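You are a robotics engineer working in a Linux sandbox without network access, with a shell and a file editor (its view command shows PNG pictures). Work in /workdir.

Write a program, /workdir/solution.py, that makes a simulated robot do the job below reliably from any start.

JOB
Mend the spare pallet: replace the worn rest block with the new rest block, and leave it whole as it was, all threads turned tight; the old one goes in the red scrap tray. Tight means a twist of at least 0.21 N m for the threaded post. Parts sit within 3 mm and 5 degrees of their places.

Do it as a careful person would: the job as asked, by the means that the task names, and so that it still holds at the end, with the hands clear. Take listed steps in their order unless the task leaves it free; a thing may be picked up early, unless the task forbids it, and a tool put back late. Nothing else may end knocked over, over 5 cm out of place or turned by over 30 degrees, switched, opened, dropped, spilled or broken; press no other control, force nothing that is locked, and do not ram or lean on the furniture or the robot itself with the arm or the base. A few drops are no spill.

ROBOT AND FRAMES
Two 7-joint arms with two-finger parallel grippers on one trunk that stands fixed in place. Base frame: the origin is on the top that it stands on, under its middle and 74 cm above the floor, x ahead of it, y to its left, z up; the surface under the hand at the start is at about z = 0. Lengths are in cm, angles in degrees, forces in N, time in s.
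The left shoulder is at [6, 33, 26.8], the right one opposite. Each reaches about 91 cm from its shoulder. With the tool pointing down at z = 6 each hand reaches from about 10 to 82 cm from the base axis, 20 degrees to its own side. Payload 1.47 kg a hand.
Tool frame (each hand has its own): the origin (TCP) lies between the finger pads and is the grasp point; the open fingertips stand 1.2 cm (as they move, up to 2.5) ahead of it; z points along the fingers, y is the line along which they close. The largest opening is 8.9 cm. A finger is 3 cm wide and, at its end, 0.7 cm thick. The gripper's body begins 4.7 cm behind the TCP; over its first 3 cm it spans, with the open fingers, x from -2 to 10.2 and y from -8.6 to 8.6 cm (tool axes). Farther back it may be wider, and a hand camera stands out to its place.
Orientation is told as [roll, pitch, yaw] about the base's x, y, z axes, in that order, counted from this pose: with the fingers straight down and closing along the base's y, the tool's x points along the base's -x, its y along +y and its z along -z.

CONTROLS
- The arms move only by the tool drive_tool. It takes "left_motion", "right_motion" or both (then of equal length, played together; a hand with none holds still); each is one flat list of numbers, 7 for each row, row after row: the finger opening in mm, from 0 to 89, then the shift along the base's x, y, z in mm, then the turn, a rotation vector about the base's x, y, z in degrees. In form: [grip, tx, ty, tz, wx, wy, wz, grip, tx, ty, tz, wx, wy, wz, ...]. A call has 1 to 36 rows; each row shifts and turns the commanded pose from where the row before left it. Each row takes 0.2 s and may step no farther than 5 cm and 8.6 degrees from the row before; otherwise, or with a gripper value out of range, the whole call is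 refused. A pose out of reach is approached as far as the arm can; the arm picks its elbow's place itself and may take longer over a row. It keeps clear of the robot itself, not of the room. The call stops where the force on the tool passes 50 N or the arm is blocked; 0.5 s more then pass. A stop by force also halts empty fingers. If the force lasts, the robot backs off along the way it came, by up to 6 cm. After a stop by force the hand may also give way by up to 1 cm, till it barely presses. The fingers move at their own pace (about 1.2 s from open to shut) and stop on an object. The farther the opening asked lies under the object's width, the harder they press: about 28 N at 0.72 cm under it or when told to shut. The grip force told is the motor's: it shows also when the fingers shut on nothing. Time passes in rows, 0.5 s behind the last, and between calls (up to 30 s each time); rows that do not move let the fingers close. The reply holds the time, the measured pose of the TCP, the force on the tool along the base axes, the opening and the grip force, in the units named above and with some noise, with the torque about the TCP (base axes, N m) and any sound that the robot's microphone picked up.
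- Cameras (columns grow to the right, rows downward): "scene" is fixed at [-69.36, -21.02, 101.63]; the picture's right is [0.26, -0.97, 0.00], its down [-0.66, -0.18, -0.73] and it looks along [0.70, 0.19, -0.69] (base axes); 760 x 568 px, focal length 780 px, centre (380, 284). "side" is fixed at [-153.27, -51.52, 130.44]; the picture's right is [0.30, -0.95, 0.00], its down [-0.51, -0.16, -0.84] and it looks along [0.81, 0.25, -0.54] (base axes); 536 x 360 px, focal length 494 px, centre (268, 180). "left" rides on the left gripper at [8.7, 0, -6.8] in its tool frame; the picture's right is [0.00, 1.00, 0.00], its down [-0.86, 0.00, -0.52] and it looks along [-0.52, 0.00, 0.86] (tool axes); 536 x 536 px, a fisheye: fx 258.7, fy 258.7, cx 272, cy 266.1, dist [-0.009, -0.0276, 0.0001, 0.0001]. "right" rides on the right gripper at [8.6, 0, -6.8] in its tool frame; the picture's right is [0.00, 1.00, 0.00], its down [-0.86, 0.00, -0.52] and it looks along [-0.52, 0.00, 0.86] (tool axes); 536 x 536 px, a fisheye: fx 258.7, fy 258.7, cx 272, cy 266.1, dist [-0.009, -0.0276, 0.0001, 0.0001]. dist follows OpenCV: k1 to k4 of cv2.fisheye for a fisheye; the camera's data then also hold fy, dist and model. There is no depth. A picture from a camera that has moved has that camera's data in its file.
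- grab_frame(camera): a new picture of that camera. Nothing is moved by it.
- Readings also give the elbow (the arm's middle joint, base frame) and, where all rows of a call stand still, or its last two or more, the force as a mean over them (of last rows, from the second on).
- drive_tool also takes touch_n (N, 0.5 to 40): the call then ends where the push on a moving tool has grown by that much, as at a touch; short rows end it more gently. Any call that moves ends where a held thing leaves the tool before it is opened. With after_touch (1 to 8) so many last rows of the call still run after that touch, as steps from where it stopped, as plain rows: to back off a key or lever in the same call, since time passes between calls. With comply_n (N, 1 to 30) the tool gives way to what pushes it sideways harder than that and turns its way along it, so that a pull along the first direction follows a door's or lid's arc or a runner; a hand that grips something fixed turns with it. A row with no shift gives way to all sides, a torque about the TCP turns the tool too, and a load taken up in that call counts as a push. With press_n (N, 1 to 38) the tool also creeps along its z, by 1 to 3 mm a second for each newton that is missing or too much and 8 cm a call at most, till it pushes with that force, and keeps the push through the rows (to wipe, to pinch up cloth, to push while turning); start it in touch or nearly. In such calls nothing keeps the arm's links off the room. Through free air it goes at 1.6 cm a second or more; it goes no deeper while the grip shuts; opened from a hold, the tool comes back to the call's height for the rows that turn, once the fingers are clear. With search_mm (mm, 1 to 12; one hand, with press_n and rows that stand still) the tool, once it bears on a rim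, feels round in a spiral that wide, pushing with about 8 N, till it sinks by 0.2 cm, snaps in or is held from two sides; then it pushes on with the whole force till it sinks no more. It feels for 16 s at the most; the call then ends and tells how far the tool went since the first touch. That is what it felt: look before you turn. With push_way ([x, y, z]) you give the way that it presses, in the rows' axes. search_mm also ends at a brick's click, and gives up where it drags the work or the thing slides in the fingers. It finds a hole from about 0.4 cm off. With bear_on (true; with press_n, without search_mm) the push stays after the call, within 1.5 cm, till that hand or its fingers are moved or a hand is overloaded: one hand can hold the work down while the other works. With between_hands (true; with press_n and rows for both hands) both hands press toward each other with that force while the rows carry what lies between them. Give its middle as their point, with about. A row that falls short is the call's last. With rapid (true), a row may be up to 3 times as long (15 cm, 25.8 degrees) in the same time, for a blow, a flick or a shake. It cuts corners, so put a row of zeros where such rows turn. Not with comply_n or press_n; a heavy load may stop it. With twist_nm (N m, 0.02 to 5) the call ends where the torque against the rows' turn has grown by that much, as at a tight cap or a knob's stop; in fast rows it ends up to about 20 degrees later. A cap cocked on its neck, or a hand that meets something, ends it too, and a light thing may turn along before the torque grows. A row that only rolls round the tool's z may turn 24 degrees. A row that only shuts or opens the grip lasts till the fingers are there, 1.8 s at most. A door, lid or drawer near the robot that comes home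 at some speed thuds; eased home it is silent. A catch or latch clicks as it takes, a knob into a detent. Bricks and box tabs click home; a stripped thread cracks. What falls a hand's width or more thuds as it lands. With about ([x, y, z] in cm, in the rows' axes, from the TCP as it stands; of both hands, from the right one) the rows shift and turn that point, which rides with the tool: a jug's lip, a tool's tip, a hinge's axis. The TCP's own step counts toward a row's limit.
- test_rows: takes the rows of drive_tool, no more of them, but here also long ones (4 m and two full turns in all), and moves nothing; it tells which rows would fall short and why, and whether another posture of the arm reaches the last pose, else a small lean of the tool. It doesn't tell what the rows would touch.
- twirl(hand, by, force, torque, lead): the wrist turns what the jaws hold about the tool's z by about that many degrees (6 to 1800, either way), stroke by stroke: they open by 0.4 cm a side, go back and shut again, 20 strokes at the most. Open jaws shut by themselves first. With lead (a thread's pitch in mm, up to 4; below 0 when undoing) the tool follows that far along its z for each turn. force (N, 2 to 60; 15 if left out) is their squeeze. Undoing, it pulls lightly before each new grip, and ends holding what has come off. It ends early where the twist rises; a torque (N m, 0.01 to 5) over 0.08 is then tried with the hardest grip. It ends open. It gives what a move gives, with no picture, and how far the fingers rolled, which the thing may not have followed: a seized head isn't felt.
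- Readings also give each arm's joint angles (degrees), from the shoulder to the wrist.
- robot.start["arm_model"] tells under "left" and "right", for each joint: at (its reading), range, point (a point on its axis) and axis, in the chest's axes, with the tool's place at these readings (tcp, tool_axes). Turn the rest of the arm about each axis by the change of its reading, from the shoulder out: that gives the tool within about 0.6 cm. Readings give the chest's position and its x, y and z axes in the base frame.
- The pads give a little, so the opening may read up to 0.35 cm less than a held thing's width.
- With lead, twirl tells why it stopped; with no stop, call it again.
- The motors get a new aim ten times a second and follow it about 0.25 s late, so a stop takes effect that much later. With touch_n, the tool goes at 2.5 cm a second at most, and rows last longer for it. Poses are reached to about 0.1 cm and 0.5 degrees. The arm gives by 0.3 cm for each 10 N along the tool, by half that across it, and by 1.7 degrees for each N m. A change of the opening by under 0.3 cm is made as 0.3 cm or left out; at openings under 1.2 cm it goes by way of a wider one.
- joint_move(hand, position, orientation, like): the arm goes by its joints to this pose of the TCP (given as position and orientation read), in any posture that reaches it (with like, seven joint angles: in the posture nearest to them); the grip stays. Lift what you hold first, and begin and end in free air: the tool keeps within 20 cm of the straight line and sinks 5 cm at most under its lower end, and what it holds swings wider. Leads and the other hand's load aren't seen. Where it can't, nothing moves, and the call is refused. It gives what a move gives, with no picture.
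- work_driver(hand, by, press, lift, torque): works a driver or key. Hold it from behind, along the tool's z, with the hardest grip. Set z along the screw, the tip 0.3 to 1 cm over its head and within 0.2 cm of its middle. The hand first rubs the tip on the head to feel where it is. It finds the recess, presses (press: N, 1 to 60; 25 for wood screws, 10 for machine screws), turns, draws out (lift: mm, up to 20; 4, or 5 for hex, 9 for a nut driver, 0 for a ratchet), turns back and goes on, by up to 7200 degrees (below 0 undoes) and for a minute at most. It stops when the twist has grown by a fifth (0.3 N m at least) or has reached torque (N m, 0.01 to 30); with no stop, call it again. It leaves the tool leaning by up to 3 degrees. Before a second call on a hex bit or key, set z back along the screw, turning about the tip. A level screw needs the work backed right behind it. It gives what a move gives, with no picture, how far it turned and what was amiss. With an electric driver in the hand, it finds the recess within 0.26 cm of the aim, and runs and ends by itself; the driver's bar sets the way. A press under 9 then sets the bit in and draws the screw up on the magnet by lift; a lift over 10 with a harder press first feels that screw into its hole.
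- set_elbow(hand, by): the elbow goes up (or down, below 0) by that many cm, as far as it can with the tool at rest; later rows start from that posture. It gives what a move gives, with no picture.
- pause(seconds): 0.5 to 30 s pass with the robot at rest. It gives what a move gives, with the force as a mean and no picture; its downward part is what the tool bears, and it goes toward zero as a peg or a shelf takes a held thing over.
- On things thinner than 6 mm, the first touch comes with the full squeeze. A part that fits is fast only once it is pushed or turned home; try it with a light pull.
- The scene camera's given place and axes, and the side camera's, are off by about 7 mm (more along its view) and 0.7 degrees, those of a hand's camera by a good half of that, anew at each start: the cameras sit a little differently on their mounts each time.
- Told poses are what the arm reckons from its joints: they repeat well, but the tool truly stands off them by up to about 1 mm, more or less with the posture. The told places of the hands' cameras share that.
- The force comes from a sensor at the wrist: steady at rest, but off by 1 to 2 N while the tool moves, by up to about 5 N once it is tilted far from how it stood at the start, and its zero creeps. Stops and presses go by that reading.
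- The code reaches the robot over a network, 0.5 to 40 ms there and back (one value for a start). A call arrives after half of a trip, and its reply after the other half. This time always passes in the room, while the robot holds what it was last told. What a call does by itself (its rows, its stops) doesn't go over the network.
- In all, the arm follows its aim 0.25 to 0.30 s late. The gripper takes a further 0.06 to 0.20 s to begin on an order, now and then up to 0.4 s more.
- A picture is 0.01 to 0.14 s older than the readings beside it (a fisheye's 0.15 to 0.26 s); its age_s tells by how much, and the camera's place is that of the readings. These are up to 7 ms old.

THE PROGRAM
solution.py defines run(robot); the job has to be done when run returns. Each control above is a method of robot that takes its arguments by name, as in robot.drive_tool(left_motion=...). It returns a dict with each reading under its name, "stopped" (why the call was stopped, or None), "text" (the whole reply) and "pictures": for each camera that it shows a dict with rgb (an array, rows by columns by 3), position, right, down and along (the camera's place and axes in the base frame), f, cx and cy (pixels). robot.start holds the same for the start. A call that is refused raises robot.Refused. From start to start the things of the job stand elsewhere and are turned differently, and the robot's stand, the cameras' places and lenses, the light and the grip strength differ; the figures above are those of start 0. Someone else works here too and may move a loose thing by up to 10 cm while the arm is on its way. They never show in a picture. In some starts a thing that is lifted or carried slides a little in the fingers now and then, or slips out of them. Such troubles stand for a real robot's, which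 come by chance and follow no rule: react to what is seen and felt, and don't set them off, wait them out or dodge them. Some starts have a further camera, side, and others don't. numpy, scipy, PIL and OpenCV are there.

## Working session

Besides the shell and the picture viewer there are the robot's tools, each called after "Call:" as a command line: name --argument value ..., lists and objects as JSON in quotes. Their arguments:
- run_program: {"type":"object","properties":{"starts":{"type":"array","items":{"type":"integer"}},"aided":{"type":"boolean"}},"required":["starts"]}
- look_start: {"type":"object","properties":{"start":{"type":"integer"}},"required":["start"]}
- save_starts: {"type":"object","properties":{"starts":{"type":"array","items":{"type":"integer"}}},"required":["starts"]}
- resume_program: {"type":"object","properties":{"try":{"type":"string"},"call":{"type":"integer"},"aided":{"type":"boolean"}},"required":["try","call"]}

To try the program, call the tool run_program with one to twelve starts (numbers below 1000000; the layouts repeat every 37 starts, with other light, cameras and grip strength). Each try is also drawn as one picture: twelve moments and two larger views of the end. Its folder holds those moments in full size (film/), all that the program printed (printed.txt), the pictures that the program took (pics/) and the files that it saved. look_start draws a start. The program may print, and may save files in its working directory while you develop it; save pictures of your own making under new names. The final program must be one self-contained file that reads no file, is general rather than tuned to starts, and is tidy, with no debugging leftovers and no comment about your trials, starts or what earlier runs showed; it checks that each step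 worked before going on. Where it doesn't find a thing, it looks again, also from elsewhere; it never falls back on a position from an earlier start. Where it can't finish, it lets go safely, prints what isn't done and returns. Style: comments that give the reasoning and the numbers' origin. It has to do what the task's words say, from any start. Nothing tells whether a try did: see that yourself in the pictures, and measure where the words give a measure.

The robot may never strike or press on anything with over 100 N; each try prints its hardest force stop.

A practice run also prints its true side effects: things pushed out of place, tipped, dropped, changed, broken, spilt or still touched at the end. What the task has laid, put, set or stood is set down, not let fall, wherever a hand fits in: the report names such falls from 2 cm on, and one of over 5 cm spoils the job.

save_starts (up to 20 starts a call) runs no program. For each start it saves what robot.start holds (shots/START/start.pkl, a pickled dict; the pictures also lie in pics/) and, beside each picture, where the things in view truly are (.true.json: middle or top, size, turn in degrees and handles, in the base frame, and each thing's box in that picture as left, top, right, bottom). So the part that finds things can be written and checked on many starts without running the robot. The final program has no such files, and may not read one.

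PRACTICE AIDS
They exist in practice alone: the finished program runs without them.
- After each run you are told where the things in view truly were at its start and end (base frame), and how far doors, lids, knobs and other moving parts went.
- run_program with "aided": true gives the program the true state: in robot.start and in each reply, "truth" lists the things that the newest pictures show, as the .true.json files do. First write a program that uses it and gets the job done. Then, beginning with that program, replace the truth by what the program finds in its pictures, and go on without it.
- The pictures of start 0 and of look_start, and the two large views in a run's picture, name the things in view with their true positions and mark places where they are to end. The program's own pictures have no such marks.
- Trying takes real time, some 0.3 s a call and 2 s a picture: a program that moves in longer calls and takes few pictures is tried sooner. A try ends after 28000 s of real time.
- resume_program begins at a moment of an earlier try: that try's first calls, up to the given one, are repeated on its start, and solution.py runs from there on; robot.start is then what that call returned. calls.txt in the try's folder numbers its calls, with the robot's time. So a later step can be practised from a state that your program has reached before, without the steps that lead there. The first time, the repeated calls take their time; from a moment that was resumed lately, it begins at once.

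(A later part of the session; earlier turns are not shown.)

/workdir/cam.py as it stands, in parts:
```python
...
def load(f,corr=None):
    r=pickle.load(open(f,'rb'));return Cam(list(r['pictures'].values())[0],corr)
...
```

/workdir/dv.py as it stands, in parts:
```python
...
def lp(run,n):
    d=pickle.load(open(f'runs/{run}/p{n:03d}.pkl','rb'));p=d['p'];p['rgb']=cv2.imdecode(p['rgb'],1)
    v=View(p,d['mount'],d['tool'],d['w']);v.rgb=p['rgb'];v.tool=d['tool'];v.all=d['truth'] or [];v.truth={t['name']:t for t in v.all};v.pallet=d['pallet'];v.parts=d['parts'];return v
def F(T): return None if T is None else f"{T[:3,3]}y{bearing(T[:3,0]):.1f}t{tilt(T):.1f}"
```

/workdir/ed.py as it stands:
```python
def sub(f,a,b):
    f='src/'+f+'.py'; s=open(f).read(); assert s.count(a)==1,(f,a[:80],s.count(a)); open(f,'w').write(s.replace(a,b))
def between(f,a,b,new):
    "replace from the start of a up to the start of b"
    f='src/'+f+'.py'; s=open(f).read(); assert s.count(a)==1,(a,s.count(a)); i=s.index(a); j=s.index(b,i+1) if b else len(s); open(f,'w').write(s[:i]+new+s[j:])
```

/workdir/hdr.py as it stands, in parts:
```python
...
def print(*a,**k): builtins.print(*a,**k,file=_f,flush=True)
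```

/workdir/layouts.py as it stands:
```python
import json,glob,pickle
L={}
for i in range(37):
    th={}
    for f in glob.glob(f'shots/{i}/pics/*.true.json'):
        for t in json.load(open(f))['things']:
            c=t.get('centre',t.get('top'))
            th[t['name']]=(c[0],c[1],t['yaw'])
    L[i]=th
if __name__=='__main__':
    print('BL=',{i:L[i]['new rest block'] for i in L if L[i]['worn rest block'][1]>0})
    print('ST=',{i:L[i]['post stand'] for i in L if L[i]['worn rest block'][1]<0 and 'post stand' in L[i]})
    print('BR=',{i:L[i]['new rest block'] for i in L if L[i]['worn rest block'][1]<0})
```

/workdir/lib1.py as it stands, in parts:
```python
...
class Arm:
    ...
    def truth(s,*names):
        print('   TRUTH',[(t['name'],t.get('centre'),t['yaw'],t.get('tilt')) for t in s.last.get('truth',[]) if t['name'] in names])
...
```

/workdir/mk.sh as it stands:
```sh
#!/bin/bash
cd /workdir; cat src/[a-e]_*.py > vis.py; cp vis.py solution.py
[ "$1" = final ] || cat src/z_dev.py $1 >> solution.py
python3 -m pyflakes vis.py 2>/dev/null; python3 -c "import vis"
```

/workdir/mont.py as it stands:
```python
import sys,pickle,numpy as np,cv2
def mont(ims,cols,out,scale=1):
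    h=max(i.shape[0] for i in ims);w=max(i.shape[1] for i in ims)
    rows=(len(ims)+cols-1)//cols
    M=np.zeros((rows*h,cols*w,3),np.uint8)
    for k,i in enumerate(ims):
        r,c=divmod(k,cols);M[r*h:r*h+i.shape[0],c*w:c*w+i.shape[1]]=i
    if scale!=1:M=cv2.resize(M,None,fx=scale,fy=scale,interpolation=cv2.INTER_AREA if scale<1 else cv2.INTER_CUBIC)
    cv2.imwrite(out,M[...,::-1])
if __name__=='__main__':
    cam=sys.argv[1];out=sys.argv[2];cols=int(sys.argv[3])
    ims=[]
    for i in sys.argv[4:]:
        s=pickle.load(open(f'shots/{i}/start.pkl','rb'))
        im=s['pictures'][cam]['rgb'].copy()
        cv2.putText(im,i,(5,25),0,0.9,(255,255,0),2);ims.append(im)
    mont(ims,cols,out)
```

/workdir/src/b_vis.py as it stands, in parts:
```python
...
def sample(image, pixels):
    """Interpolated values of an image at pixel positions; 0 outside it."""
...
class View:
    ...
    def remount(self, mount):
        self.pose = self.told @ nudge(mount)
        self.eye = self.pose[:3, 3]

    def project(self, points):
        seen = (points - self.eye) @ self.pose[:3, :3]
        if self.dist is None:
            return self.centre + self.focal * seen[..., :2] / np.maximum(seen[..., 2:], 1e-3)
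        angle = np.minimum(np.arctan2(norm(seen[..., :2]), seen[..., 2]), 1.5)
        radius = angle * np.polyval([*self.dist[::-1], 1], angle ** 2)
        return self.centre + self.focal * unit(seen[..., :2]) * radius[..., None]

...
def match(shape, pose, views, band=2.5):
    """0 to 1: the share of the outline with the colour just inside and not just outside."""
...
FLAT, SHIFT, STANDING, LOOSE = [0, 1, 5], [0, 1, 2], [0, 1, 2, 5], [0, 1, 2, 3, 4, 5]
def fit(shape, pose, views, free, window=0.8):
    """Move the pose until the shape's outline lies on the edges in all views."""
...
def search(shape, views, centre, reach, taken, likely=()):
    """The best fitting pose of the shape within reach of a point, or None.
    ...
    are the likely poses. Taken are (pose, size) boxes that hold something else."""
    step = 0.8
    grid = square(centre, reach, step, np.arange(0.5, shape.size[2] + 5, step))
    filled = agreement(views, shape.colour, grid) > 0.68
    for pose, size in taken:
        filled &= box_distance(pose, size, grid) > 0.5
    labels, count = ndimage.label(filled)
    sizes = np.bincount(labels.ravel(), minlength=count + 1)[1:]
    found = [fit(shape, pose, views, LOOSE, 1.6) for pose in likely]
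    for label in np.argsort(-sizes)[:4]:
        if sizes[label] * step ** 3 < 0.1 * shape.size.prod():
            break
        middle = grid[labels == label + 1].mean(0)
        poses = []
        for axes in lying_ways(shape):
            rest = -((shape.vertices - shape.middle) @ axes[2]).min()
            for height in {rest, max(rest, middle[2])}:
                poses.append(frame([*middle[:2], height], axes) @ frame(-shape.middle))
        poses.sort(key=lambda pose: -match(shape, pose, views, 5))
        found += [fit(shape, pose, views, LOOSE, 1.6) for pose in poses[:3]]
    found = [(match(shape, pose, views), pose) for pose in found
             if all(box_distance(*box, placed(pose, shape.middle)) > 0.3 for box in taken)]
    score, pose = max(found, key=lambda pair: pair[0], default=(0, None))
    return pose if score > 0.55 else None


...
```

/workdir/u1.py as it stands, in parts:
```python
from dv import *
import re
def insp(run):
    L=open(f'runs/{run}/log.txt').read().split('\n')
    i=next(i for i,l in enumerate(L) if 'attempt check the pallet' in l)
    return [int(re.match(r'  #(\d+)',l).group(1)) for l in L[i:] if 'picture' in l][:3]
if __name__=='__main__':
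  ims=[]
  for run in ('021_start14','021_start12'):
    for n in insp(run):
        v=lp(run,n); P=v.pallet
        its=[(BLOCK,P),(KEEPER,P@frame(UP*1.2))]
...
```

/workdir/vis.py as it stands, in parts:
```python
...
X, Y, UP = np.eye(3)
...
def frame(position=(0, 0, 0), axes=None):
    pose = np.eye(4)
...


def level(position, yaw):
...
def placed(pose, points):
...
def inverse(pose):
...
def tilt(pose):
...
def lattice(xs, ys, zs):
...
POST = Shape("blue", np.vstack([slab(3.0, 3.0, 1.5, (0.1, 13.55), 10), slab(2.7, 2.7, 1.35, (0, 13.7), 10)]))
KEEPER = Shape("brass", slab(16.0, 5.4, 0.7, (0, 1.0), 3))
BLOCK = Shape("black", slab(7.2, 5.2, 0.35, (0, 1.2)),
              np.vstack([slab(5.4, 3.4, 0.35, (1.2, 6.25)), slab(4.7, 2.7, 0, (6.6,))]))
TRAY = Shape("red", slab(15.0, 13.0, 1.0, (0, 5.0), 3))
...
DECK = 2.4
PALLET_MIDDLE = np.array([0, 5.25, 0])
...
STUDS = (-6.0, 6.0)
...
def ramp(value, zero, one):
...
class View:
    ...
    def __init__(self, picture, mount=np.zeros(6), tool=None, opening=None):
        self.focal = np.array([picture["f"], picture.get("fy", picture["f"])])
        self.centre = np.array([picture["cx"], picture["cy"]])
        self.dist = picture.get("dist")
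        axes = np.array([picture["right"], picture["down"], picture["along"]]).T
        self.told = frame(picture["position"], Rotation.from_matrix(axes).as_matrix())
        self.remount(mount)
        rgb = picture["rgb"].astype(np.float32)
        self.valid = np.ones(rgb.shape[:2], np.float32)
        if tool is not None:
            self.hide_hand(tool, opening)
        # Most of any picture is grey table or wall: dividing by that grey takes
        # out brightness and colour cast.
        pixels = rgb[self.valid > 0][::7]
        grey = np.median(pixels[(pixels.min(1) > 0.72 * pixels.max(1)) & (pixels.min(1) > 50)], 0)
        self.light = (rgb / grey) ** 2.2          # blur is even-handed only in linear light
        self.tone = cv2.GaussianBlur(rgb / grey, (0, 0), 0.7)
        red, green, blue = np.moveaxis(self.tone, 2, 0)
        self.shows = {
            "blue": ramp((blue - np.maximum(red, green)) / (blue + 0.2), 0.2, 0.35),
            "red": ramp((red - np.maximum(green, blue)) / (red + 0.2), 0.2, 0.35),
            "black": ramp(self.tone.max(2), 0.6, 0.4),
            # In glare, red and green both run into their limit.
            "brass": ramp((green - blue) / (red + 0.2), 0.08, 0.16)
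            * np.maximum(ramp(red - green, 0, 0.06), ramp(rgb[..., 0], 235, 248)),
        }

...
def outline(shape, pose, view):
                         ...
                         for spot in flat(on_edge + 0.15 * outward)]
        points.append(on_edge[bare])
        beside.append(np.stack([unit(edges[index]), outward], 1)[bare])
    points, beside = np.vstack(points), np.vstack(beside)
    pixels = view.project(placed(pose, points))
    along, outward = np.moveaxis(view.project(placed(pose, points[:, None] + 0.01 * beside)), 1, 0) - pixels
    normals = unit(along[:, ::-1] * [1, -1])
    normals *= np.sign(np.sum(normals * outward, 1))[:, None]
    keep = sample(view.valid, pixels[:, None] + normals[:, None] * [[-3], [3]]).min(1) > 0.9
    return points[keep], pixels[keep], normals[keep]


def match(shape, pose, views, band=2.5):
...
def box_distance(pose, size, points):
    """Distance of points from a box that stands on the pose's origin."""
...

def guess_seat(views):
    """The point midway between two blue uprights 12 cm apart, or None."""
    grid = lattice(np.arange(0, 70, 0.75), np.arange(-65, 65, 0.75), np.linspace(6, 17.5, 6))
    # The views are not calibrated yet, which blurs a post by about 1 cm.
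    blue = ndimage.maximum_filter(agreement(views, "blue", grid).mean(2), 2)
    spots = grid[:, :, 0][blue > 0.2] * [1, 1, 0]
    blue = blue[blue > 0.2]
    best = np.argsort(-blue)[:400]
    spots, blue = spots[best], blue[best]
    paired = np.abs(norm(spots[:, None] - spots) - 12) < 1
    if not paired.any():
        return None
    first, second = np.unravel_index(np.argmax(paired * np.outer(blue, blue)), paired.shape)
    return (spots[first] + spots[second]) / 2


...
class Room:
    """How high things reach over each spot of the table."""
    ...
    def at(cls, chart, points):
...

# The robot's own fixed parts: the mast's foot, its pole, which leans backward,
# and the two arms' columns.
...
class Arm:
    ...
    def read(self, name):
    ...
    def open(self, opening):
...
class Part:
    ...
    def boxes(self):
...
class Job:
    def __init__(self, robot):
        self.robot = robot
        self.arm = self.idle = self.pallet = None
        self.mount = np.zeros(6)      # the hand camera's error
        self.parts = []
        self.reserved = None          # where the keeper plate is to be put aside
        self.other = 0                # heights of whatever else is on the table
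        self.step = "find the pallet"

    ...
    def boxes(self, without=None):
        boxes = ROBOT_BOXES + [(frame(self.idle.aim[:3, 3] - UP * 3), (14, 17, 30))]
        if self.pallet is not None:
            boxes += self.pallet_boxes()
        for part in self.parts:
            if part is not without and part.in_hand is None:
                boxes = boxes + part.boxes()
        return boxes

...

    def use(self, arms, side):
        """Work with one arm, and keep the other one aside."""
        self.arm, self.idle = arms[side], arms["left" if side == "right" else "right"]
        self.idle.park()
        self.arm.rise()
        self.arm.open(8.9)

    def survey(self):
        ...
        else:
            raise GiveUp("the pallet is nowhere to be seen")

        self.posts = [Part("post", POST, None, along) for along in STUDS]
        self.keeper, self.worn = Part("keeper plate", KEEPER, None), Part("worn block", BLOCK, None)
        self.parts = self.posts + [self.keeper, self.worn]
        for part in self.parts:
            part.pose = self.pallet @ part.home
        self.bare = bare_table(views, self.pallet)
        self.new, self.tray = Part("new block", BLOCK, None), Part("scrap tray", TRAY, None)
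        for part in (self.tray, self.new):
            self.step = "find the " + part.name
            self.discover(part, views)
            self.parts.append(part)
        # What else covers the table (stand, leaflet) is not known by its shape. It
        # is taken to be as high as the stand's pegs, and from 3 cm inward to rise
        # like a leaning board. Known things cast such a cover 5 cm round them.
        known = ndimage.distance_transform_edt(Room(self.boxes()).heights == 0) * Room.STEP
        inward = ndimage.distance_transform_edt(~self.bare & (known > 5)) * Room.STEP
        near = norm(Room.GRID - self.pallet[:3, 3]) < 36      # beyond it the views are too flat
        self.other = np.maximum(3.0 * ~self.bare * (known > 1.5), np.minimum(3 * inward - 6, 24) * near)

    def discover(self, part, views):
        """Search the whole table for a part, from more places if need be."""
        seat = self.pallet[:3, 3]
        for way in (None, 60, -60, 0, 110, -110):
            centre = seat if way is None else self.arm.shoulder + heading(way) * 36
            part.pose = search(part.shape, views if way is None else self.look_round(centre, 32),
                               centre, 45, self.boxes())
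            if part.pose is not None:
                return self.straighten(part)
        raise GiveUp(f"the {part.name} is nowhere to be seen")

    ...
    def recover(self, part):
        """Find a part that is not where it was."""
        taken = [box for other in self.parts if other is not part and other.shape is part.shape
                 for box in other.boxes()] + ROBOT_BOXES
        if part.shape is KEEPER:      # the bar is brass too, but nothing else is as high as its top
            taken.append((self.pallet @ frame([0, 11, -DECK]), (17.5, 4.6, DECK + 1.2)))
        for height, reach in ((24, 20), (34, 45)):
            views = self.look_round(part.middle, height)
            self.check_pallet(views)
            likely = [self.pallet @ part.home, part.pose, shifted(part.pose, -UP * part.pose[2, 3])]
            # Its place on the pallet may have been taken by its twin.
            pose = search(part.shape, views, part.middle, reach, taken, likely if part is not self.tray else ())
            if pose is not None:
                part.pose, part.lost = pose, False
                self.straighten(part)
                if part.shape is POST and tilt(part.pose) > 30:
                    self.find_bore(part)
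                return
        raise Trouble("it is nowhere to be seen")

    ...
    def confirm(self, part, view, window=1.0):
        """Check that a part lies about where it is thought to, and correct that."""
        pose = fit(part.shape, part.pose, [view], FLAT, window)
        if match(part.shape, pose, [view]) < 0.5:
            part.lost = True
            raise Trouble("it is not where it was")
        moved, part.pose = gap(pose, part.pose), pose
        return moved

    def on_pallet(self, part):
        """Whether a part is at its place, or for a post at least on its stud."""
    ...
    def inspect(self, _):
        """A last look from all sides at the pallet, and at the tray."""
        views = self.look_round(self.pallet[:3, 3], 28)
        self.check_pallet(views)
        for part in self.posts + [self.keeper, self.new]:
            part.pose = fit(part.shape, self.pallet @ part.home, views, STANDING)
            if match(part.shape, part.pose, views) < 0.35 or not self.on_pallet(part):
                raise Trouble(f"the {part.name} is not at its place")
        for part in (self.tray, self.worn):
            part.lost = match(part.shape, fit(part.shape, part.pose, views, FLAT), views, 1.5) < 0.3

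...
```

View /workdir/v/a.png

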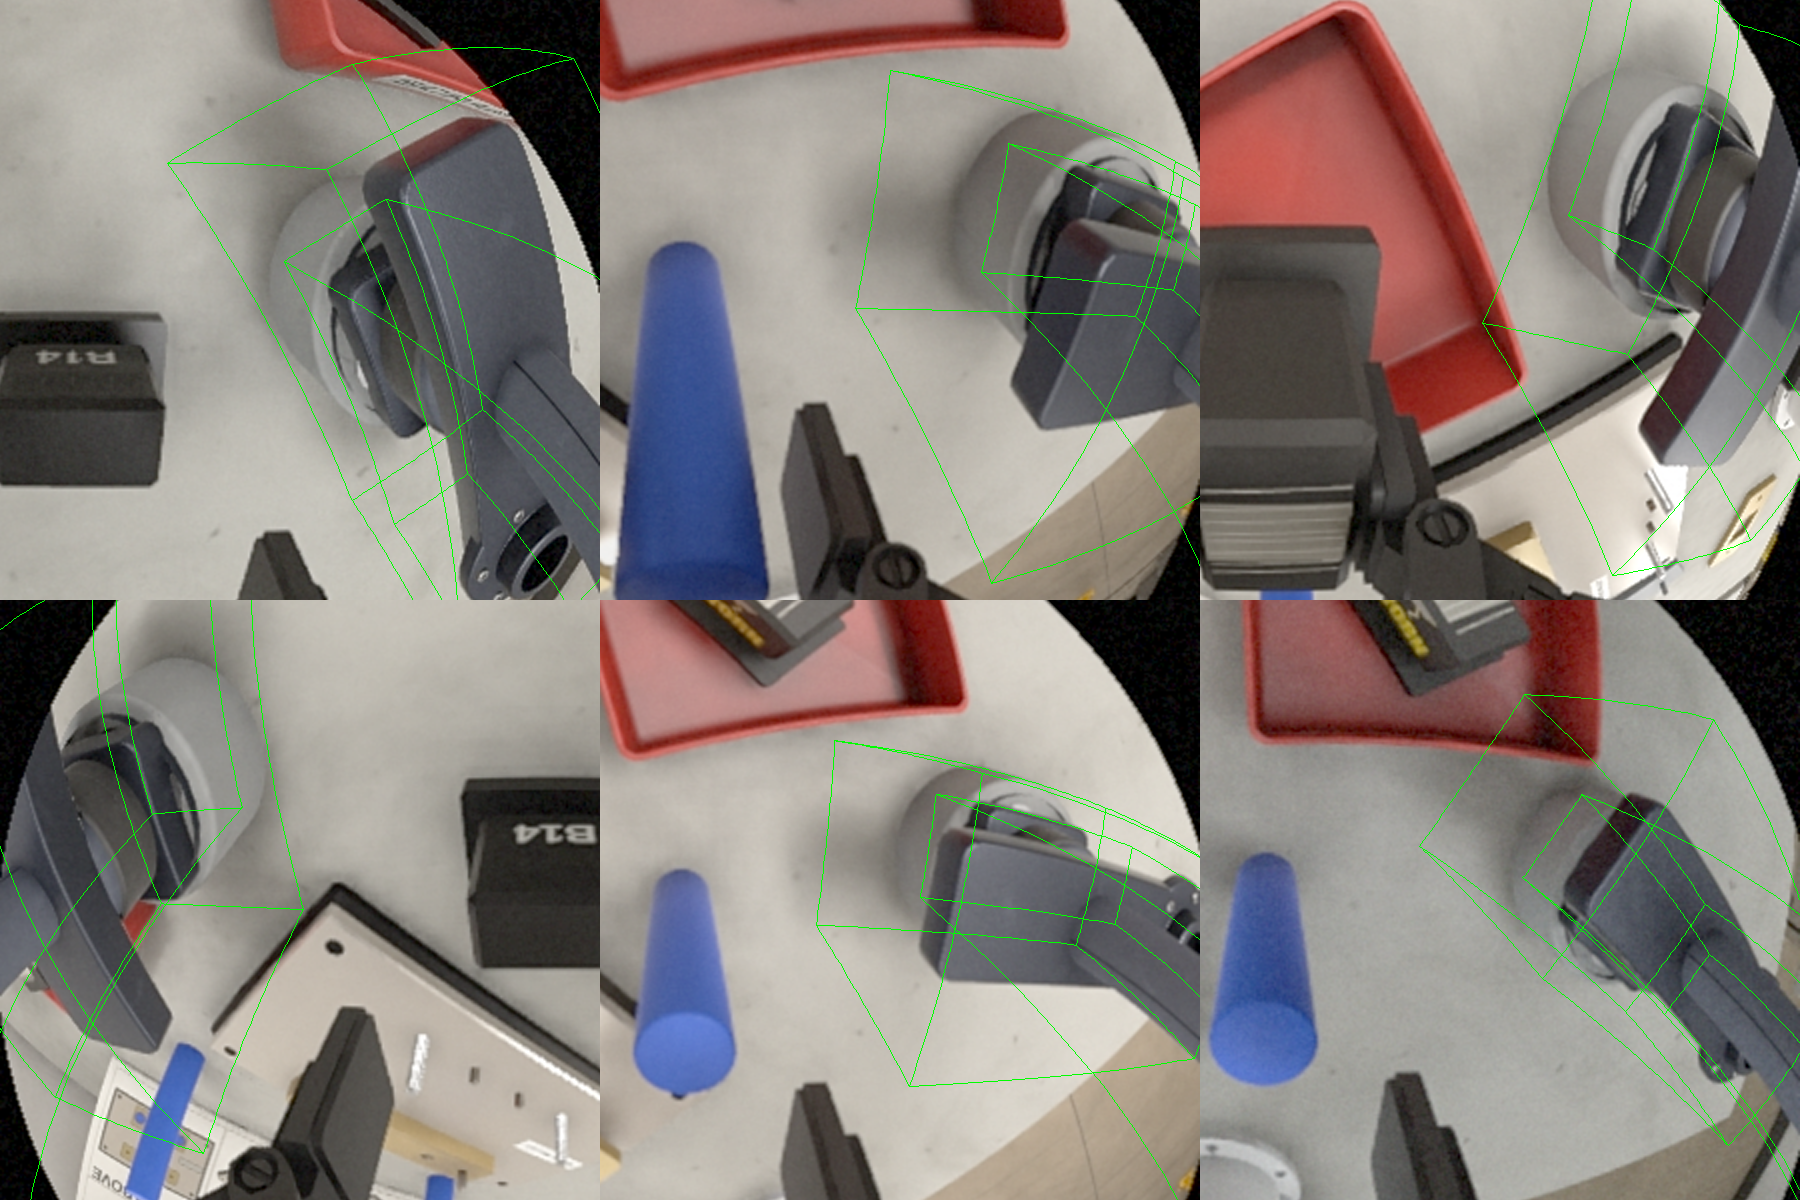

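```bash
cd /workdir && cat > u4.py <<'E'
from dv import *
obs=[('020_start0',166,(505,120),(410,180)),('020_start4',269,(510,258),(447,427)),('020_start4',266,(365,248),(347,378)),('021_start9',256,(462,210),(398,315))]
for k in (2,3):
    V=[]
    for o in obs:
        v=lp(o[0],o[1]); cc=np.clip((v.project(np.array([2,0,8.]))*2).astype(int),300,772)
        V.append((v,(np.array(o[k])+cc-300-.5)/2))
    r=least_squares(lambda p:np.concatenate([v.project(p)-q for v,q in V]),[8,0,12.]); print(r.x,r.fun)
E
python3 u4.py
cat > u5.py <<'E'
from dv import *
import os,re
def survey(run):
    L=open(f'runs/{run}/log.txt').read().split('\n')
    i=next(i for i,l in enumerate(L) if l.startswith('< survey'))
    ns=[int(re.match(r'  #(\d+)',l).group(1)) for l in L[:i] if 'picture' in l]
    nx=next(int(re.match(r'  #(\d+)',l).group(1)) for l in L[i:] if 'picture' in l)
    d=pickle.load(open(f'runs/{run}/p{nx:03d}.pkl','rb'))
    vs=[lp(run,n) for n in ns]
    for v in vs: v.remount(d['mount'])
    return vs,d['pallet']
if __name__=='__main__':
  ims=[]
  for run in sorted(glob.glob('runs/021_*')):
    vs,P=survey(run[5:])
    g=placed(P,lattice(np.arange(-45,45,.25),np.arange(60,-25,-.25),[-DECK])[:,:,0].transpose(1,0,2))
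    T=np.array([np.where(sample(v.valid,v.project(g))>.99,sample(v.tone,v.project(g)).mean(-1),np.nan) for v in vs])
    m=np.nan_to_num(np.nanmedian(T,0)); ims.append(np.dstack([np.clip((m-.5)*255,0,255).astype(np.uint8)]*3))
  mont(ims,4,'v/a.png',1)
E
python3 u5.py 2>/dev/null
```

```text
[ 7.21 -2.32 10.71] [ 0.58  2.34 -0.19  1.6   2.67  0.83 -3.07 -6.12]
[ 7.25  2.23 11.11] [-0.3   2.34  2.32  2.53  0.    0.24 -2.68 -6.11]
```

View /workdir/v/a.png

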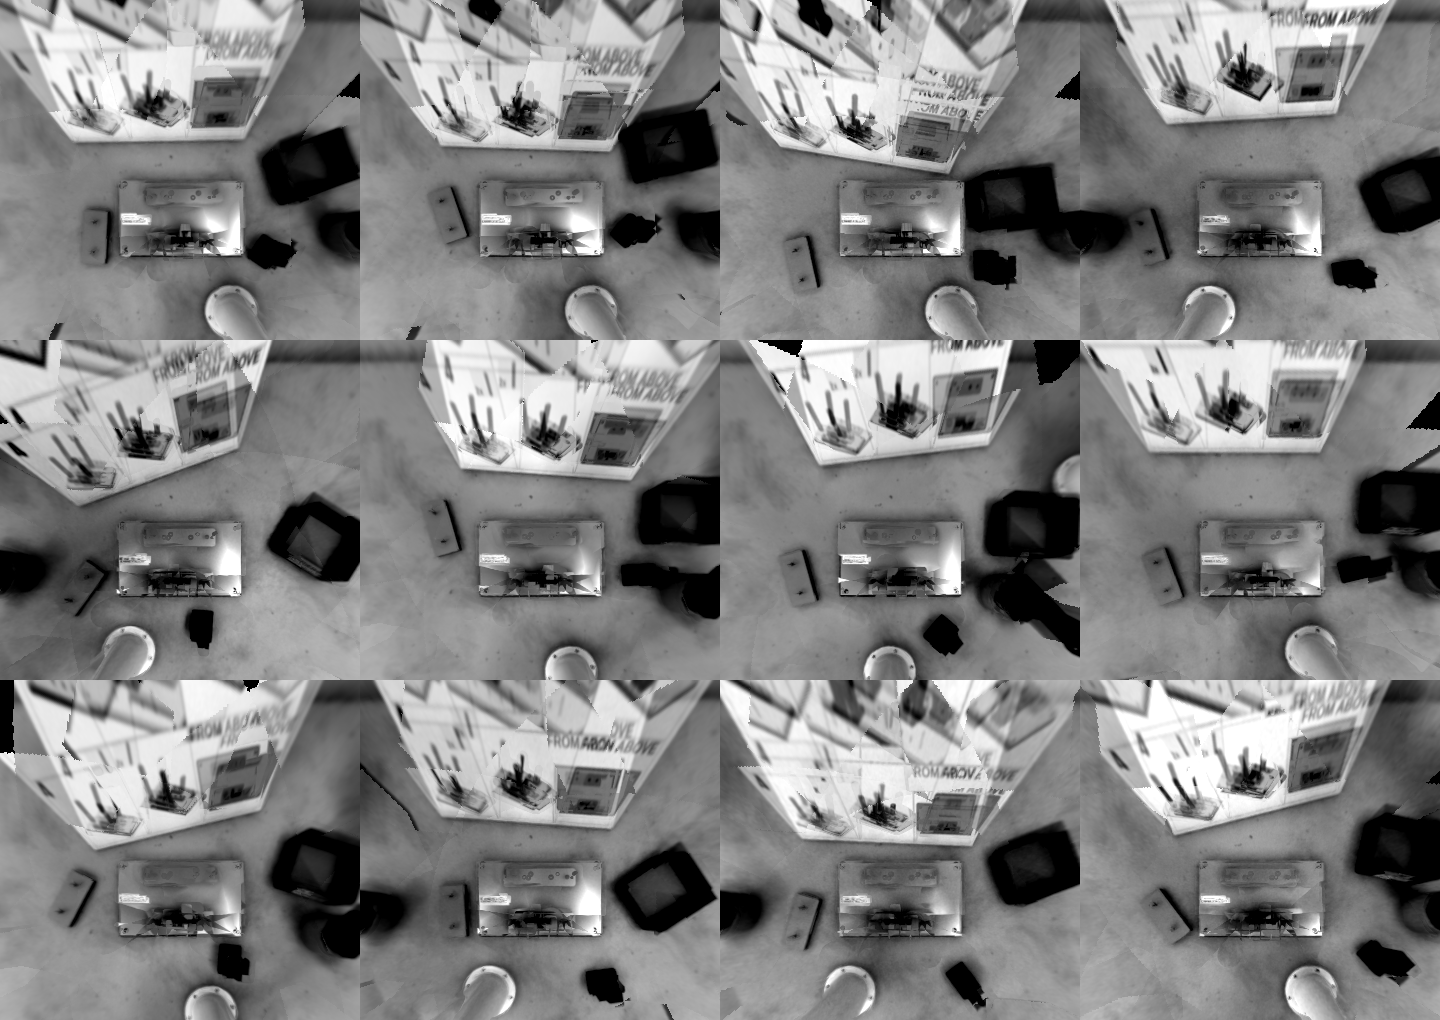

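```bash
cd /workdir && cp -r src src_021 && cat > e1.py <<'E'
from ed import *
# occlusion
sub('b_vis','''        self.remount(mount)
        rgb =''','''        self.remount(mount)
        self.screens = []         # (pose, size) boxes that may hide what is looked for
        rgb =''')
sub('b_vis','''    keep = sample(view.valid, pixels[:, None] + normals[:, None] * [[-3], [3]]).min(1) > 0.9
''','''    keep = sample(view.valid, pixels[:, None] + normals[:, None] * [[-3], [3]]).min(1) > 0.9
    for screen in view.screens:
        keep &= ~crosses(*screen, view.eye, placed(pose, points))
''')
sub('b_vis','''def guess_seat(views):''','''def crosses(pose, size, eye, points):
    """Whether the lines of sight to the points pass through such a box."""
    start, ends = (placed(inverse(pose), each) - UP * size[2] / 2 for each in (eye, points))
    shares = (np.multiply.outer([-0.5, 0.5], size)[:, None] - start) / (ends - start + 1e-9)
    enter, leave = shares.min(0).max(1), shares.max(0).min(1)
    return (enter < np.minimum(leave, 1)) & (leave > 0)


def guess_seat(views):''')
between('c_room',"# The robot's own fixed parts",None,'''def column(x, y, width, height):
    """Boxes that together cover a round column."""
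    return [(level([x, y, 0], yaw), (width, 0.42 * width, height)) for yaw in (0, 45, 90, 135)]


# The robot's own fixed parts: the mast's round foot, the plate on it, its pole,
# which leans backward, and the two arms' columns.
ROBOT_BOXES = (column(0, 0, 9.6, 8) + [(frame([-1.6, 0, 0]), (18.8, 6, 12)), (frame([-6, 0, 0]), (18, 6, 60))]
               + column(6, 33, 12.5, 30) + column(6, -33, 12.5, 30))


def table_tones(views):
    """For each view, its colours over the room's grid, and where it shows them."""
    pixels = [view.project(Room.GRID) for view in views]
    return [(sample(view.tone, spots), sample(view.valid, spots) > 0.99) for view, spots in zip(views, pixels)]


def bare_table(views, pallet):
    """Where on the room's grid at least two views show the table's own colour."""
    beside = box_distance(pallet @ frame(PALLET_MIDDLE - UP * DECK), (30, 18.5, 1), Room.GRID)
    votes = 0
    for tone, valid in table_tones(views):
        tone = cv2.GaussianBlur(tone, (0, 0), 0.7) + 1e-3
        tone /= np.median(tone[valid & (beside > 1) & (beside < 8)], 0)
        # The faintest thing on the table, the grey stand, differs by 10 % in hue;
        # the table's own shading stays within a quarter of its brightness.
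        bright = tone.mean(2)
        votes = votes + valid * (np.ptp(tone, axis=2) < 0.055 * bright) * (np.abs(bright - 1) < 0.25)
    return ~ndimage.binary_opening(votes < 2, iterations=2)


def find_leaflet(views, pallet):
    """Boxes that cover the leaflet, none if it is not seen. It is an A3 board that
    leans back by 27 degrees. Its foot is a 42 cm line on the table, which faces
    the pallet and has the brighter paper behind it in all views."""
    tones, valid = zip(*table_tones(views))
    bright = np.ma.median(np.ma.array(np.mean(tones, 3), mask=~np.array(valid)), 0).filled(np.nan)
    best, foot = 0.6, None
    for yaw in range(0, 360, 2):
        facing = level(pallet[:3, 3] * [1, 1, 0], yaw)
        grid = placed(facing, lattice(np.arange(-45, 45, 1.0), np.arange(12, 50, 0.5), [0])[:, :, 0])
        strips = Room.at(bright, grid)
        steps = np.nan_to_num(ramp(strips[:, 3:] - strips[:, :-3], 0.05, 0.25))
        score = ndimage.uniform_filter1d(steps, 42, 0, mode="constant")[21:-21]
        if score.max() > best:
            along, out = np.unravel_index(np.argmax(score), score.shape)
            best, foot = score.max(), level(grid[along + 21, out + 1], yaw)
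    if foot is None:
        return []
    return [(foot @ frame(Y * (front + 20) / 2), (44, 20 - front, min(2 * front + 4, 27)))
            for front in range(0, 14, 2)]
''')
between('e_job','''        # What else covers the table (stand, leaflet)''','''    def discover(''','''        # Whatever else covers the table is taken to be as high as the post stand.
        known = ndimage.distance_transform_edt(Room(self.boxes()).heights == 0) * Room.STEP
        self.other = 3.0 * ~self.bare * (known > 1.5)

''')
sub('e_job','''        self.bare = bare_table(views, self.pallet)
''','''        self.bare, self.leaflet = bare_table(views, self.pallet), find_leaflet(views, self.pallet)
''')
sub('e_job','''        self.other = 0                # heights of whatever else is on the table
''','''        self.bare = None              # where the table is free
        self.leaflet = []             # boxes that cover the leaflet
        self.other = 0                # heights of whatever else is on the table
''')
sub('e_job','boxes = ROBOT_BOXES + [(frame(self.idle','boxes = ROBOT_BOXES + self.leaflet + [(frame(self.idle')
E
python3 e1.py && ./mk.sh && cat > u6.py <<'E'
from u5 import *
from layouts import L
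import vis
seen=set()
for run in sorted(glob.glob('runs/02[01]_*')+glob.glob('runs/01[6-9]_*'))[::-1]:
    s=int(run.split('start')[1])
    if s in seen: continue
    try: vs,P=survey(run[5:])
    except Exception as e: continue
    seen.add(s)
    t=time.time(); b=find_leaflet(vs,P); dt=time.time()-t
    tr=[v.truth['leaflet'] for v in vs if 'leaflet' in v.truth]
    print(s,F(b[0][0]) if b else None,(tr[0]['centre'],tr[0]['yaw']) if tr else L[s].get('leaflet'),round(dt,2))
E
python3 u6.py
```

```text
9 [54.79  6.32  0.  ]y-122.0t0.0 ([54.4, 6.8, 13.3], -121.0) 0.13
8 [45.19 -6.4   0.  ]y-48.0t0.0 ([45.4, -7.1, 13.3], -47.0) 0.12
7 [49.32 -3.11  0.  ]y-50.0t0.0 ([49.0, -3.8, 13.3], -49.0) 0.12
6 [52.05  1.93  0.  ]y-122.0t0.0 ([51.5, 2.2, 13.3], -121.0) 0.12
3 [61.12  4.12  0.  ]y-136.0t0.0 (60.7, 4.9, -135.0) 0.12
23 [ 49.2  -13.97   0.  ]y-128.0t0.0 ([48.8, -13.0, 13.3], -128.0) 0.12
15 [51.37 -4.49  0.  ]y-138.0t0.0 ([51.0, -4.3, 13.3], -139.0) 0.13
14 [45.47  1.47  0.  ]y-26.0t0.0 ([45.3, 1.0, 13.3], -25.0) 0.12
13 [53.44  1.2   0.  ]y-42.0t0.0 ([53.1, 0.4, 13.3], -42.0) 0.12
12 [54.29 13.97  0.  ]y-144.0t0.0 ([52.9, 14.1, 13.3], -144.0) 0.12
11 [52.42  8.89  0.  ]y-138.0t0.0 ([52.3, 9.1, 13.3], -137.0) 0.12
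1 [55.69  8.93  0.  ]y-134.0t0.0 ([55.1, 9.2, 13.3], -134.0) 0.12
4 [56.36  5.98  0.  ]y-130.0t0.0 ([55.4, 5.9, 13.3], -130.0) 0.12
34 [51.87 38.01  0.  ]y-96.0t0.0 ([51.5, 37.2, 13.3], -96.0) 0.12
10 [59.45 -3.99  0.  ]y-40.0t0.0 ([58.7, -3.6, 13.3], -40.0) 0.13
0 [55.83  3.12  0.  ]y-122.0t0.0 ([54.8, 3.6, 13.3], -122.0) 0.12
5 [59.91  2.37  0.  ]y-46.0t0.0 ([59.7, 2.0, 13.3], -45.0) 0.12
2 [57.64  3.5   0.  ]y-136.0t0.0 ([58.0, 4.4, 13.3], -137.0) 0.12
```

```bash
cd /workdir && cat > e2.py <<'E'
from ed import *
sub('b_vis','''    found = [fit(shape, pose, views, LOOSE, 1.6) for pose in likely]
''','''    found = [fit(shape, pose, views, free, 1.6) for pose in likely for free in (FLAT, LOOSE)]
''')
sub('b_vis','''    found = [(match(shape, pose, views), pose) for pose in found
             if all(''','''    # A tilt has to fit clearly better than a level pose to be believed.
    found = [(match(shape, pose, views) - 0.01 * min(tilt(pose), 5), pose) for pose in found
             if all(''')
sub('b_vis','return pose if score > 0.55 else None','return pose if score > 0.52 else None')
sub('e_job','''    def use(self, arms, side):''','''    def screened(self, views, part):
        """The views, told what may hide the part: the other parts on the pallet."""
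        for view in views:
            view.screens = [box for other in self.parts for box in other.boxes()
                            if other is not part and other.in_hand is None and self.on_pallet(other)]
        return views

    def use(self, arms, side):''')
sub('e_job','''            pose = search(part.shape, views, part.middle, reach, taken, likely if part is not self.tray else ())
''','''            pose = search(part.shape, self.screened(views, part), part.middle, reach, taken,
                          likely if part is not self.tray else ())
''')
sub('e_job','''        pose = fit(part.shape, part.pose, [view], FLAT, window)
''','''        pose = fit(part.shape, part.pose, self.screened([view], part), FLAT, window)
''')
sub('e_job','''            part.pose = fit(part.shape, self.pallet @ part.home, views, STANDING)
            if match(part.shape, part.pose, views) < 0.35 or not self.on_pallet(part):''','''            part.pose = fit(part.shape, self.pallet @ part.home, self.screened(views, part), STANDING)
            if match(part.shape, part.pose, views) < 0.35 or not self.on_pallet(part):''')
E
python3 e2.py && ./mk.sh && cat > u7.py <<'E'
from u1 import *
def job(v):
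    j=Job(None); j.pallet=v.pallet; j.parts=[]
    k=0
    for n,p,h in v.parts:
        sh=POST if n=='post' else KEEPER if 'keeper' in n else TRAY if 'tray' in n else BLOCK
        q=Part(n,sh,p,STUDS[k] if sh is POST else 0); k+=sh is POST; q.in_hand=h; j.parts.append(q)
    return j
if __name__=='__main__':
  for run in sorted(glob.glob('runs/021_*')):
    run=run[5:]
    try: vs=[lp(run,n) for n in insp(run)]
    except StopIteration: continue
    j=job(vs[0]); s=run
    for q in j.parts:
        if j.on_pallet(q):
            T=fit(q.shape,j.pallet@q.home,j.screened(vs,q),STANDING); s+=f" {q.name[:4]} {match(q.shape,T,vs):.2f} {(inverse(j.pallet@q.home)@T)[:3,3]}"
    print(s)
  for n in (129,149):
    v=lp('021_start14',n); j=job(v); q=j.parts[2]; T=fit(KEEPER,q.pose,j.screened([v],q),FLAT,.6); print(F(T),match(KEEPER,T,[v]))
  for ns in ((154,157,160),(174,177,180)):
    vs=[lp('021_start14',n) for n in ns]; j=job(vs[0]); q=j.parts[2]; j.screened(vs,q)
    print(F(search(KEEPER,vs,q.middle,20,[(j.pallet @ frame([0, 11, -DECK]), (17.5, 4.6, DECK + 1.2))],[j.pallet@q.home,q.pose])))
E
python3 u7.py
```

```text
021_start1 post 0.92 [ 0.04 -0.14 -0.05] post 0.90 [ 0.12 -0.1  -0.12] keep 0.84 [ 0.04 -0.01 -0.12] new  0.72 [ 0.06 -0.07  0.05]
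021_start11 post 0.92 [-0.03 -0.13 -0.01] post 0.84 [-0.   -0.12 -0.04] keep 0.72 [-0.04 -0.02 -0.04] new  0.72 [-0.04 -0.09  0.06]
021_start12 post 0.97 [ 0.    0.04 -0.05] post 0.87 [ 0.03  0.04 -0.09] keep 0.84 [ 0.02 -0.04  0.38] new  0.76 [0.06 0.04 0.04]
021_start13 post 0.96 [-0.   -0.03 -0.07] post 0.93 [ 0.01 -0.03 -0.  ] keep 0.86 [ 0.05  0.03 -0.02] new  0.59 [-0.04 -0.01  0.05]
021_start14 post 0.94 [ 0.   -0.07 -0.09] post 0.88 [ 0.02 -0.02 -0.02] keep 0.78 [-0.05  0.04  0.08] new  0.51 [-0.12 -0.04  0.02]
021_start23 post 0.99 [ 0.04 -0.08  0.04] post 0.93 [-0.02 -0.01  0.02] keep 0.79 [-0.04 -0.06 -0.01] new  0.70 [-0.01 -0.03  0.12]
021_start3 post 0.98 [ 0.05 -0.02  0.  ] post 0.86 [ 0.05 -0.04 -0.05] keep 0.83 [ 0.03  0.05 -0.01] new  0.54 [-0.04 -0.01  0.03]
021_start6 post 0.96 [0.04 0.05 0.03] post 0.86 [ 0.03  0.02 -0.01] keep 0.74 [-0.04  0.08 -0.02] new  0.68 [0.07 0.05 0.05]
021_start8 post 0.93 [-0.02 -0.01 -0.04] post 0.94 [-0.01 -0.03  0.05] keep 0.87 [-0.08 -0.05  0.13] new  0.50 [-0.06 -0.01  0.17]
021_start9 post 0.99 [ 0.06 -0.14  0.04] post 0.88 [ 0.07 -0.09 -0.02] keep 0.88 [ 0.01  0.02 -0.05] new  0.70 [ 0.05 -0.09  0.17]
[ 26.93 -29.51   3.6 ]y-44.9t0.0 0.84471256
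[ 26.9  -29.52   3.66]y-45.1t0.0 0.86876357
[ 26.98 -29.6    3.6 ]y-45.0t0.0
[ 26.97 -29.61   3.6 ]y-45.0t0.0
```

```bash
cd /workdir && grep -E '^[<!].*(creep|tighten)' runs/021_start23/log.txt | cut -c1-150; echo; grep -E '^[<!].*(creep|tighten)' runs/021_start13/log.txt | cut -c1-150; echo;  awk '/attempt turn the posts tight/{f=1} f' runs/021_start23/log.txt | grep -v test_rows | sed -e 's/ q \[.*\]//; s/, / /g' | cut -c1-150 | head -75
```

```text
< creep = (-0.04 12)  
< creep = (0.40 24)  
< tighten <post [15.7  10.97  4.59]y-134.8t0.0> = 121.30  
< creep = (-0.06 12)  
< creep = (0.00 12)  
< creep = (0.04 12)  
< creep = (-0.06 12)  
< creep = (0.03 12)  
< creep = (0.12 30)  
!! tighten it does not get tight
< creep = (0.45 42)  
< tighten <post [24.17 19.48  4.61]y-134.8t0.0> = 42  
< creep = (0.39 9)  
< tighten <post [15.77 10.93  4.62]y-134.8t0.0> = 9  

< creep = (0.00 12)  
< creep = (0.39 30)  
< tighten <post [ 31.23 -33.88   4.55]y-45.0t0.0> = 98.38  
< creep = (0.00 12)  
< creep = (0.05 12)  
< creep = (0.43 15)  
< tighten <post [ 22.84 -25.37   4.61]y-45.0t0.0> = 79.99  
< creep = (0.47 15)  
< tighten <post [ 31.23 -33.91   4.55]y-45.0t0.0> = 15  

> attempt turn the posts tight  <post [15.74 11.06  4.62]y-134.8t0.0>
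> tighten <post [15.74 11.06  4.62]y-134.8t0.0>
  #352 t569.9 n1 [15.77 10.92 24.15] [-0.4 0.1 -16.4] F [-0.35 -0.35 -0.24] T 0.0 w 5.15 0.1 
  #354 t575.7 n26 [15.76 11.01 23.15] [-0.1 0.2 174.0] F [-0.12 0.02 0.18] T -0.01 w 5.15 0.1 
  #355 picture
< fit_pallet = [19.89 15.26  2.4 ]y-134.5t0.0  
< check_pallet = None pallet [19.97 15.21  2.4 ]y-134.8t0.0 
< confirm <post [15.65 10.99  4.62]y-134.8t0.0> = 0.11  
  #356 t576.6 n1 [15.7 10.93 21.22] [-0.1 0.2 174.0] F [-0.3 -0.1 0.2] T 0.0 w 5.15 0.0 
  #357 t579.7 n13 touch_n=5 [15.67 10.92 16.22] [-0.1 0.2 173.9] F [-0.09 -0.41 -0.24] T 0.0 w 5.15 0.0 
  #358 picture
< confirm <post [15.7  10.98  4.62]y-134.8t0.0> = 0.05  
  #359 t580.6 n1 [15.67 10.92 16.23] [-0.1 0.2 174.0] F [-0.11 -0.39 -0.16] T 0.0 w 5.15 0.0 
  #360 t581.4 n1 [15.75 10.89 17.01] [-0.1 0.2 173.9] F [-0.4 0.0 0.2] T -0.01 w 5.15 0.1 
  #361 t582.5 n3 [15.8 10.87 16.24] [-0.1 0.2 173.9] F [0.1 0.0 0.0] T 0.0 w 5.15 0.1 
  #362 t584.1 n5 [15.71 11.01 16.31] [0.4 -0.2 174.0] F [-0.1 0.1 -0.1] T 0.0 w 5.15 0.0 
  #363 t585.6 n5 [15.8 10.9 16.3] [-0.2 0.1 173.5] F [-0.4 -0.1 0.1] T 0.0 w 5.15 0.1 
> creep
  #364 t586.6 n1 [15.8 10.9 16.3] [-0.2 0.1 173.5] F [-0.39 -0.19 0.17] T -0.01 w 4.16 0.1 
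  #365 t588.0 n4 [15.8 10.9 16.29] [-0.2 0.1 174.0] F [-0.36 -0.33 0.05] T 0.0 w 4.16 0.1 
  #366 t589.5 n3 [15.81 11.1 16.29] [-0.6 0.1 174.0] F [0.65 5.04 2.32] T -0.02 w 2.94 25.3 
  #367 t590.7 n3 [15.81 11.1 16.29] [-0.5 0.2 170.8] F [3.36 6.58 2.38] T -0.04 w 2.94 25.3 
  #368 t591.9 n3 [15.82 11.09 16.29] [-0.5 -0.2 167.9] F [3.39 7.06 2.13] T -0.04 w 2.94 25.6 
  #369 t593.0 n3 [15.81 11.09 16.29] [-0.3 0.0 164.6] F [2.78 6.25 2.19] T -0.03 w 2.94 25.4 
  #370 t594.2 n3 [15.8 11.07 16.29] [-0.5 -0.1 161.9] F [2.67 7.62 1.93] T 0.01 w 2.94 25.0 
< creep = (-0.04 12)  
  #371 t596.2 n1 [15.81 11.08 16.29] [-0.4 0.0 161.9] F [-0.13 0.04 0.09] T -0.01 w 4.16 0.1 
  #372 t598.1 n7 [15.79 10.93 16.33] [-0.3 0.2 -116.5] F [-0.47 -0.46 0.07] T -0.01 w 4.16 0.1 
  #373 t599.9 n3 [15.63 11.0 16.32] [-0.6 0.2 -116.3] F [-4.25 1.53 1.73] T -0.03 w 2.91 24.9 
  #374 t601.5 n12 twist_nm=0.1 [15.54 11.16 16.31] [-0.4 -0.2 158.3] F [-0.4 2.6 2.5] T 0.1 w 2.91 25.1 STOP row 5 (left hand): the torque grew by the
> creep
  #375 t602.7 n1 [15.54 11.16 16.31] [-0.4 -0.1 158.4] F [-0.15 -0.23 0.2] T -0.01 w 4.16 0.1 
  #376 t604.0 n4 [15.54 11.15 16.3] [-0.5 -0.1 173.7] F [-0.37 -0.27 0.23] T -0.01 w 4.16 0.0 
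  #377 t605.8 n3 [15.53 11.13 16.3] [-0.3 -0.1 173.7] F [-0.52 -0.99 0.5] T 0.09 w 2.94 25.3 
  #378 t607.0 n3 [15.53 11.14 16.3] [-0.2 -0.1 171.1] F [-0.57 -0.68 0.8] T 0.13 w 2.94 25.8 
  #379 t608.1 n3 [15.53 11.14 16.3] [-0.3 -0.2 168.0] F [-0.25 0.06 0.84] T 0.15 w 2.94 25.3 
  #380 t609.3 n3 [15.53 11.15 16.3] [-0.3 -0.2 164.9] F [-0.18 0.19 0.57] T 0.19 w 2.94 25.3 
  #381 t610.5 n3 [15.53 11.16 16.29] [-0.3 -0.2 162.0] F [-0.39 0.25 0.6] T 0.29 w 2.94 25.3 
  #382 t611.6 n3 [15.53 11.17 16.29] [-0.2 -0.1 159.3] F [-0.92 -0.04 0.63] T 0.22 w 2.94 25.4 
  #383 t612.8 n3 [15.52 11.18 16.29] [-0.3 -0.1 156.3] F [-0.65 0.45 0.67] T 0.37 w 2.94 25.8 
  #384 t613.9 n3 [15.51 11.2 16.29] [-0.2 -0.1 153.5] F [-1.21 0.39 0.12] T 0.46 w 2.94 24.3 
  #385 t615.1 n3 [15.5 11.23 16.29] [-0.2 -0.1 150.5] F [-1.22 0.17 0.22] T 0.39 w 2.94 26.3 
< creep = (0.40 24)  
  #386 t616.5 n1 [15.6 11.16 16.26] [-0.2 -0.1 150.0] F [-0.65 0.07 0.23] T -0.01 w 5.15 0.1 
  #387 t617.4 n2 [15.6 11.16 16.26] [-0.2 -0.1 150.0] F [-0.09 -0.35 0.0] T -0.01 w 5.15 0.0 
  #388 picture
  #389 t618.9 n4 [15.53 11.16 24.31] [-0.1 0.0 150.0] F [-0.3 -0.2 0.2] T -0.01 w 5.15 0.0 
< tighten <post [15.7  10.97  4.59]y-134.8t0.0> = 121.30  
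< attempt <post [15.7  10.97  4.59]y-134.8t0.0> = 121.30  
> attempt turn the posts tight  <post [24.1  19.6   4.72]y-134.8t0.0>
> tighten <post [24.1  19.6   4.72]y-134.8t0.0>
  #390 t619.6 n1 [15.54 11.16 24.28] [-0.2 -0.1 150.0] F [-0.49 -0.31 0.12] T -0.01 w 5.15 0.0 
  #392 t622.0 n9 [24.11 19.64 23.43] [0.0 0.1 -156.4] F [0.06 -0.34 -0.02] T -0.01 w 5.15 0.1 
  #393 picture
< fit_pallet = [19.93 15.25  2.4 ]y-134.5t0.0  
< check_pallet = None pallet [19.97 15.21  2.4 ]y-134.8t0.0 
< confirm <post [24.15 19.53  4.72]y-134.8t0.0> = 0.09  
  #394 t622.9 n1 [24.13 19.57 21.35] [-0.1 0.0 -156.4] F [-0.3 -0.5 0.1] T -0.01 w 5.15 0.0 
  #395 t626.1 n13 touch_n=5 [24.13 19.53 16.45] [0.0 0.1 -156.4] F [-0.24 -0.62 0.12] T 0.0 w 5.15 0.0 
  #396 picture
< confirm <post [24.18 19.5   4.72]y-134.8t0.0> = 0.04  
  #397 t626.9 n1 [24.13 19.53 16.47] [0.0 0.1 -156.4] F [-0.31 -0.56 0.18] T 0.0 w 5.15 0.0 
  #398 t627.7 n1 [24.21 19.46 17.21] [0.0 0.1 -156.5] F [-0.3 -0.7 -0.2] T -0.01 w 5.15 0.1 
  #399 t628.8 n3 [24.25 19.45 16.4] [0.0 0.1 -156.4] F [-0.1 -0.3 0.1] T 0.0 w 5.15 0.1 
  #400 t630.4 n5 [24.15 19.44 16.48] [0.0 0.1 -156.4] F [-0.5 -0.2 -0.3] T 0.0 w 5.15 0.1 
  #401 t632.0 n5 [24.2 19.57 16.45] [0.0 0.1 -156.9] F [-0.3 -0.4 0.1] T -0.01 w 5.15 0.2 
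> creep
  #402 t633.1 n1 [24.2 19.57 16.45] [0.0 0.1 -156.9] F [-0.4 -0.47 0.17] T -0.01 w 4.16 0.0 
  #403 t634.5 n4 [24.2 19.57 16.44] [0.0 0.1 -156.4] F [-0.45 -0.62 0.1] T 0.0 w 4.16 0.0 
  #404 t636.2 n3 [24.14 19.7 16.44] [-0.3 0.1 -156.4] F [-1.72 2.78 1.34] T 0.05 w 2.94 25.1 
  #405 t637.4 n3 [24.14 19.69 16.44] [-0.3 0.1 -159.2] F [-1.21 6.11 1.52] T -0.07 w 2.94 25.3 
  #406 t638.6 n3 [24.14 19.69 16.44] [-0.3 0.1 -162.0] F [-0.56 6.58 1.29] T 0.06 w 2.94 25.4 
  #407 t639.7 n3 [24.14 19.68 16.43] [-0.5 0.0 -165.0] F [-0.62 6.92 1.26] T -0.06 w 2.94 25.8 
  #408 t640.9 n3 [24.14 19.68 16.43] [-0.4 0.0 -168.2] F [-1.56 7.29 2.04] T -0.06 w 2.94 25.3 
< creep = (-0.06 12)  
```

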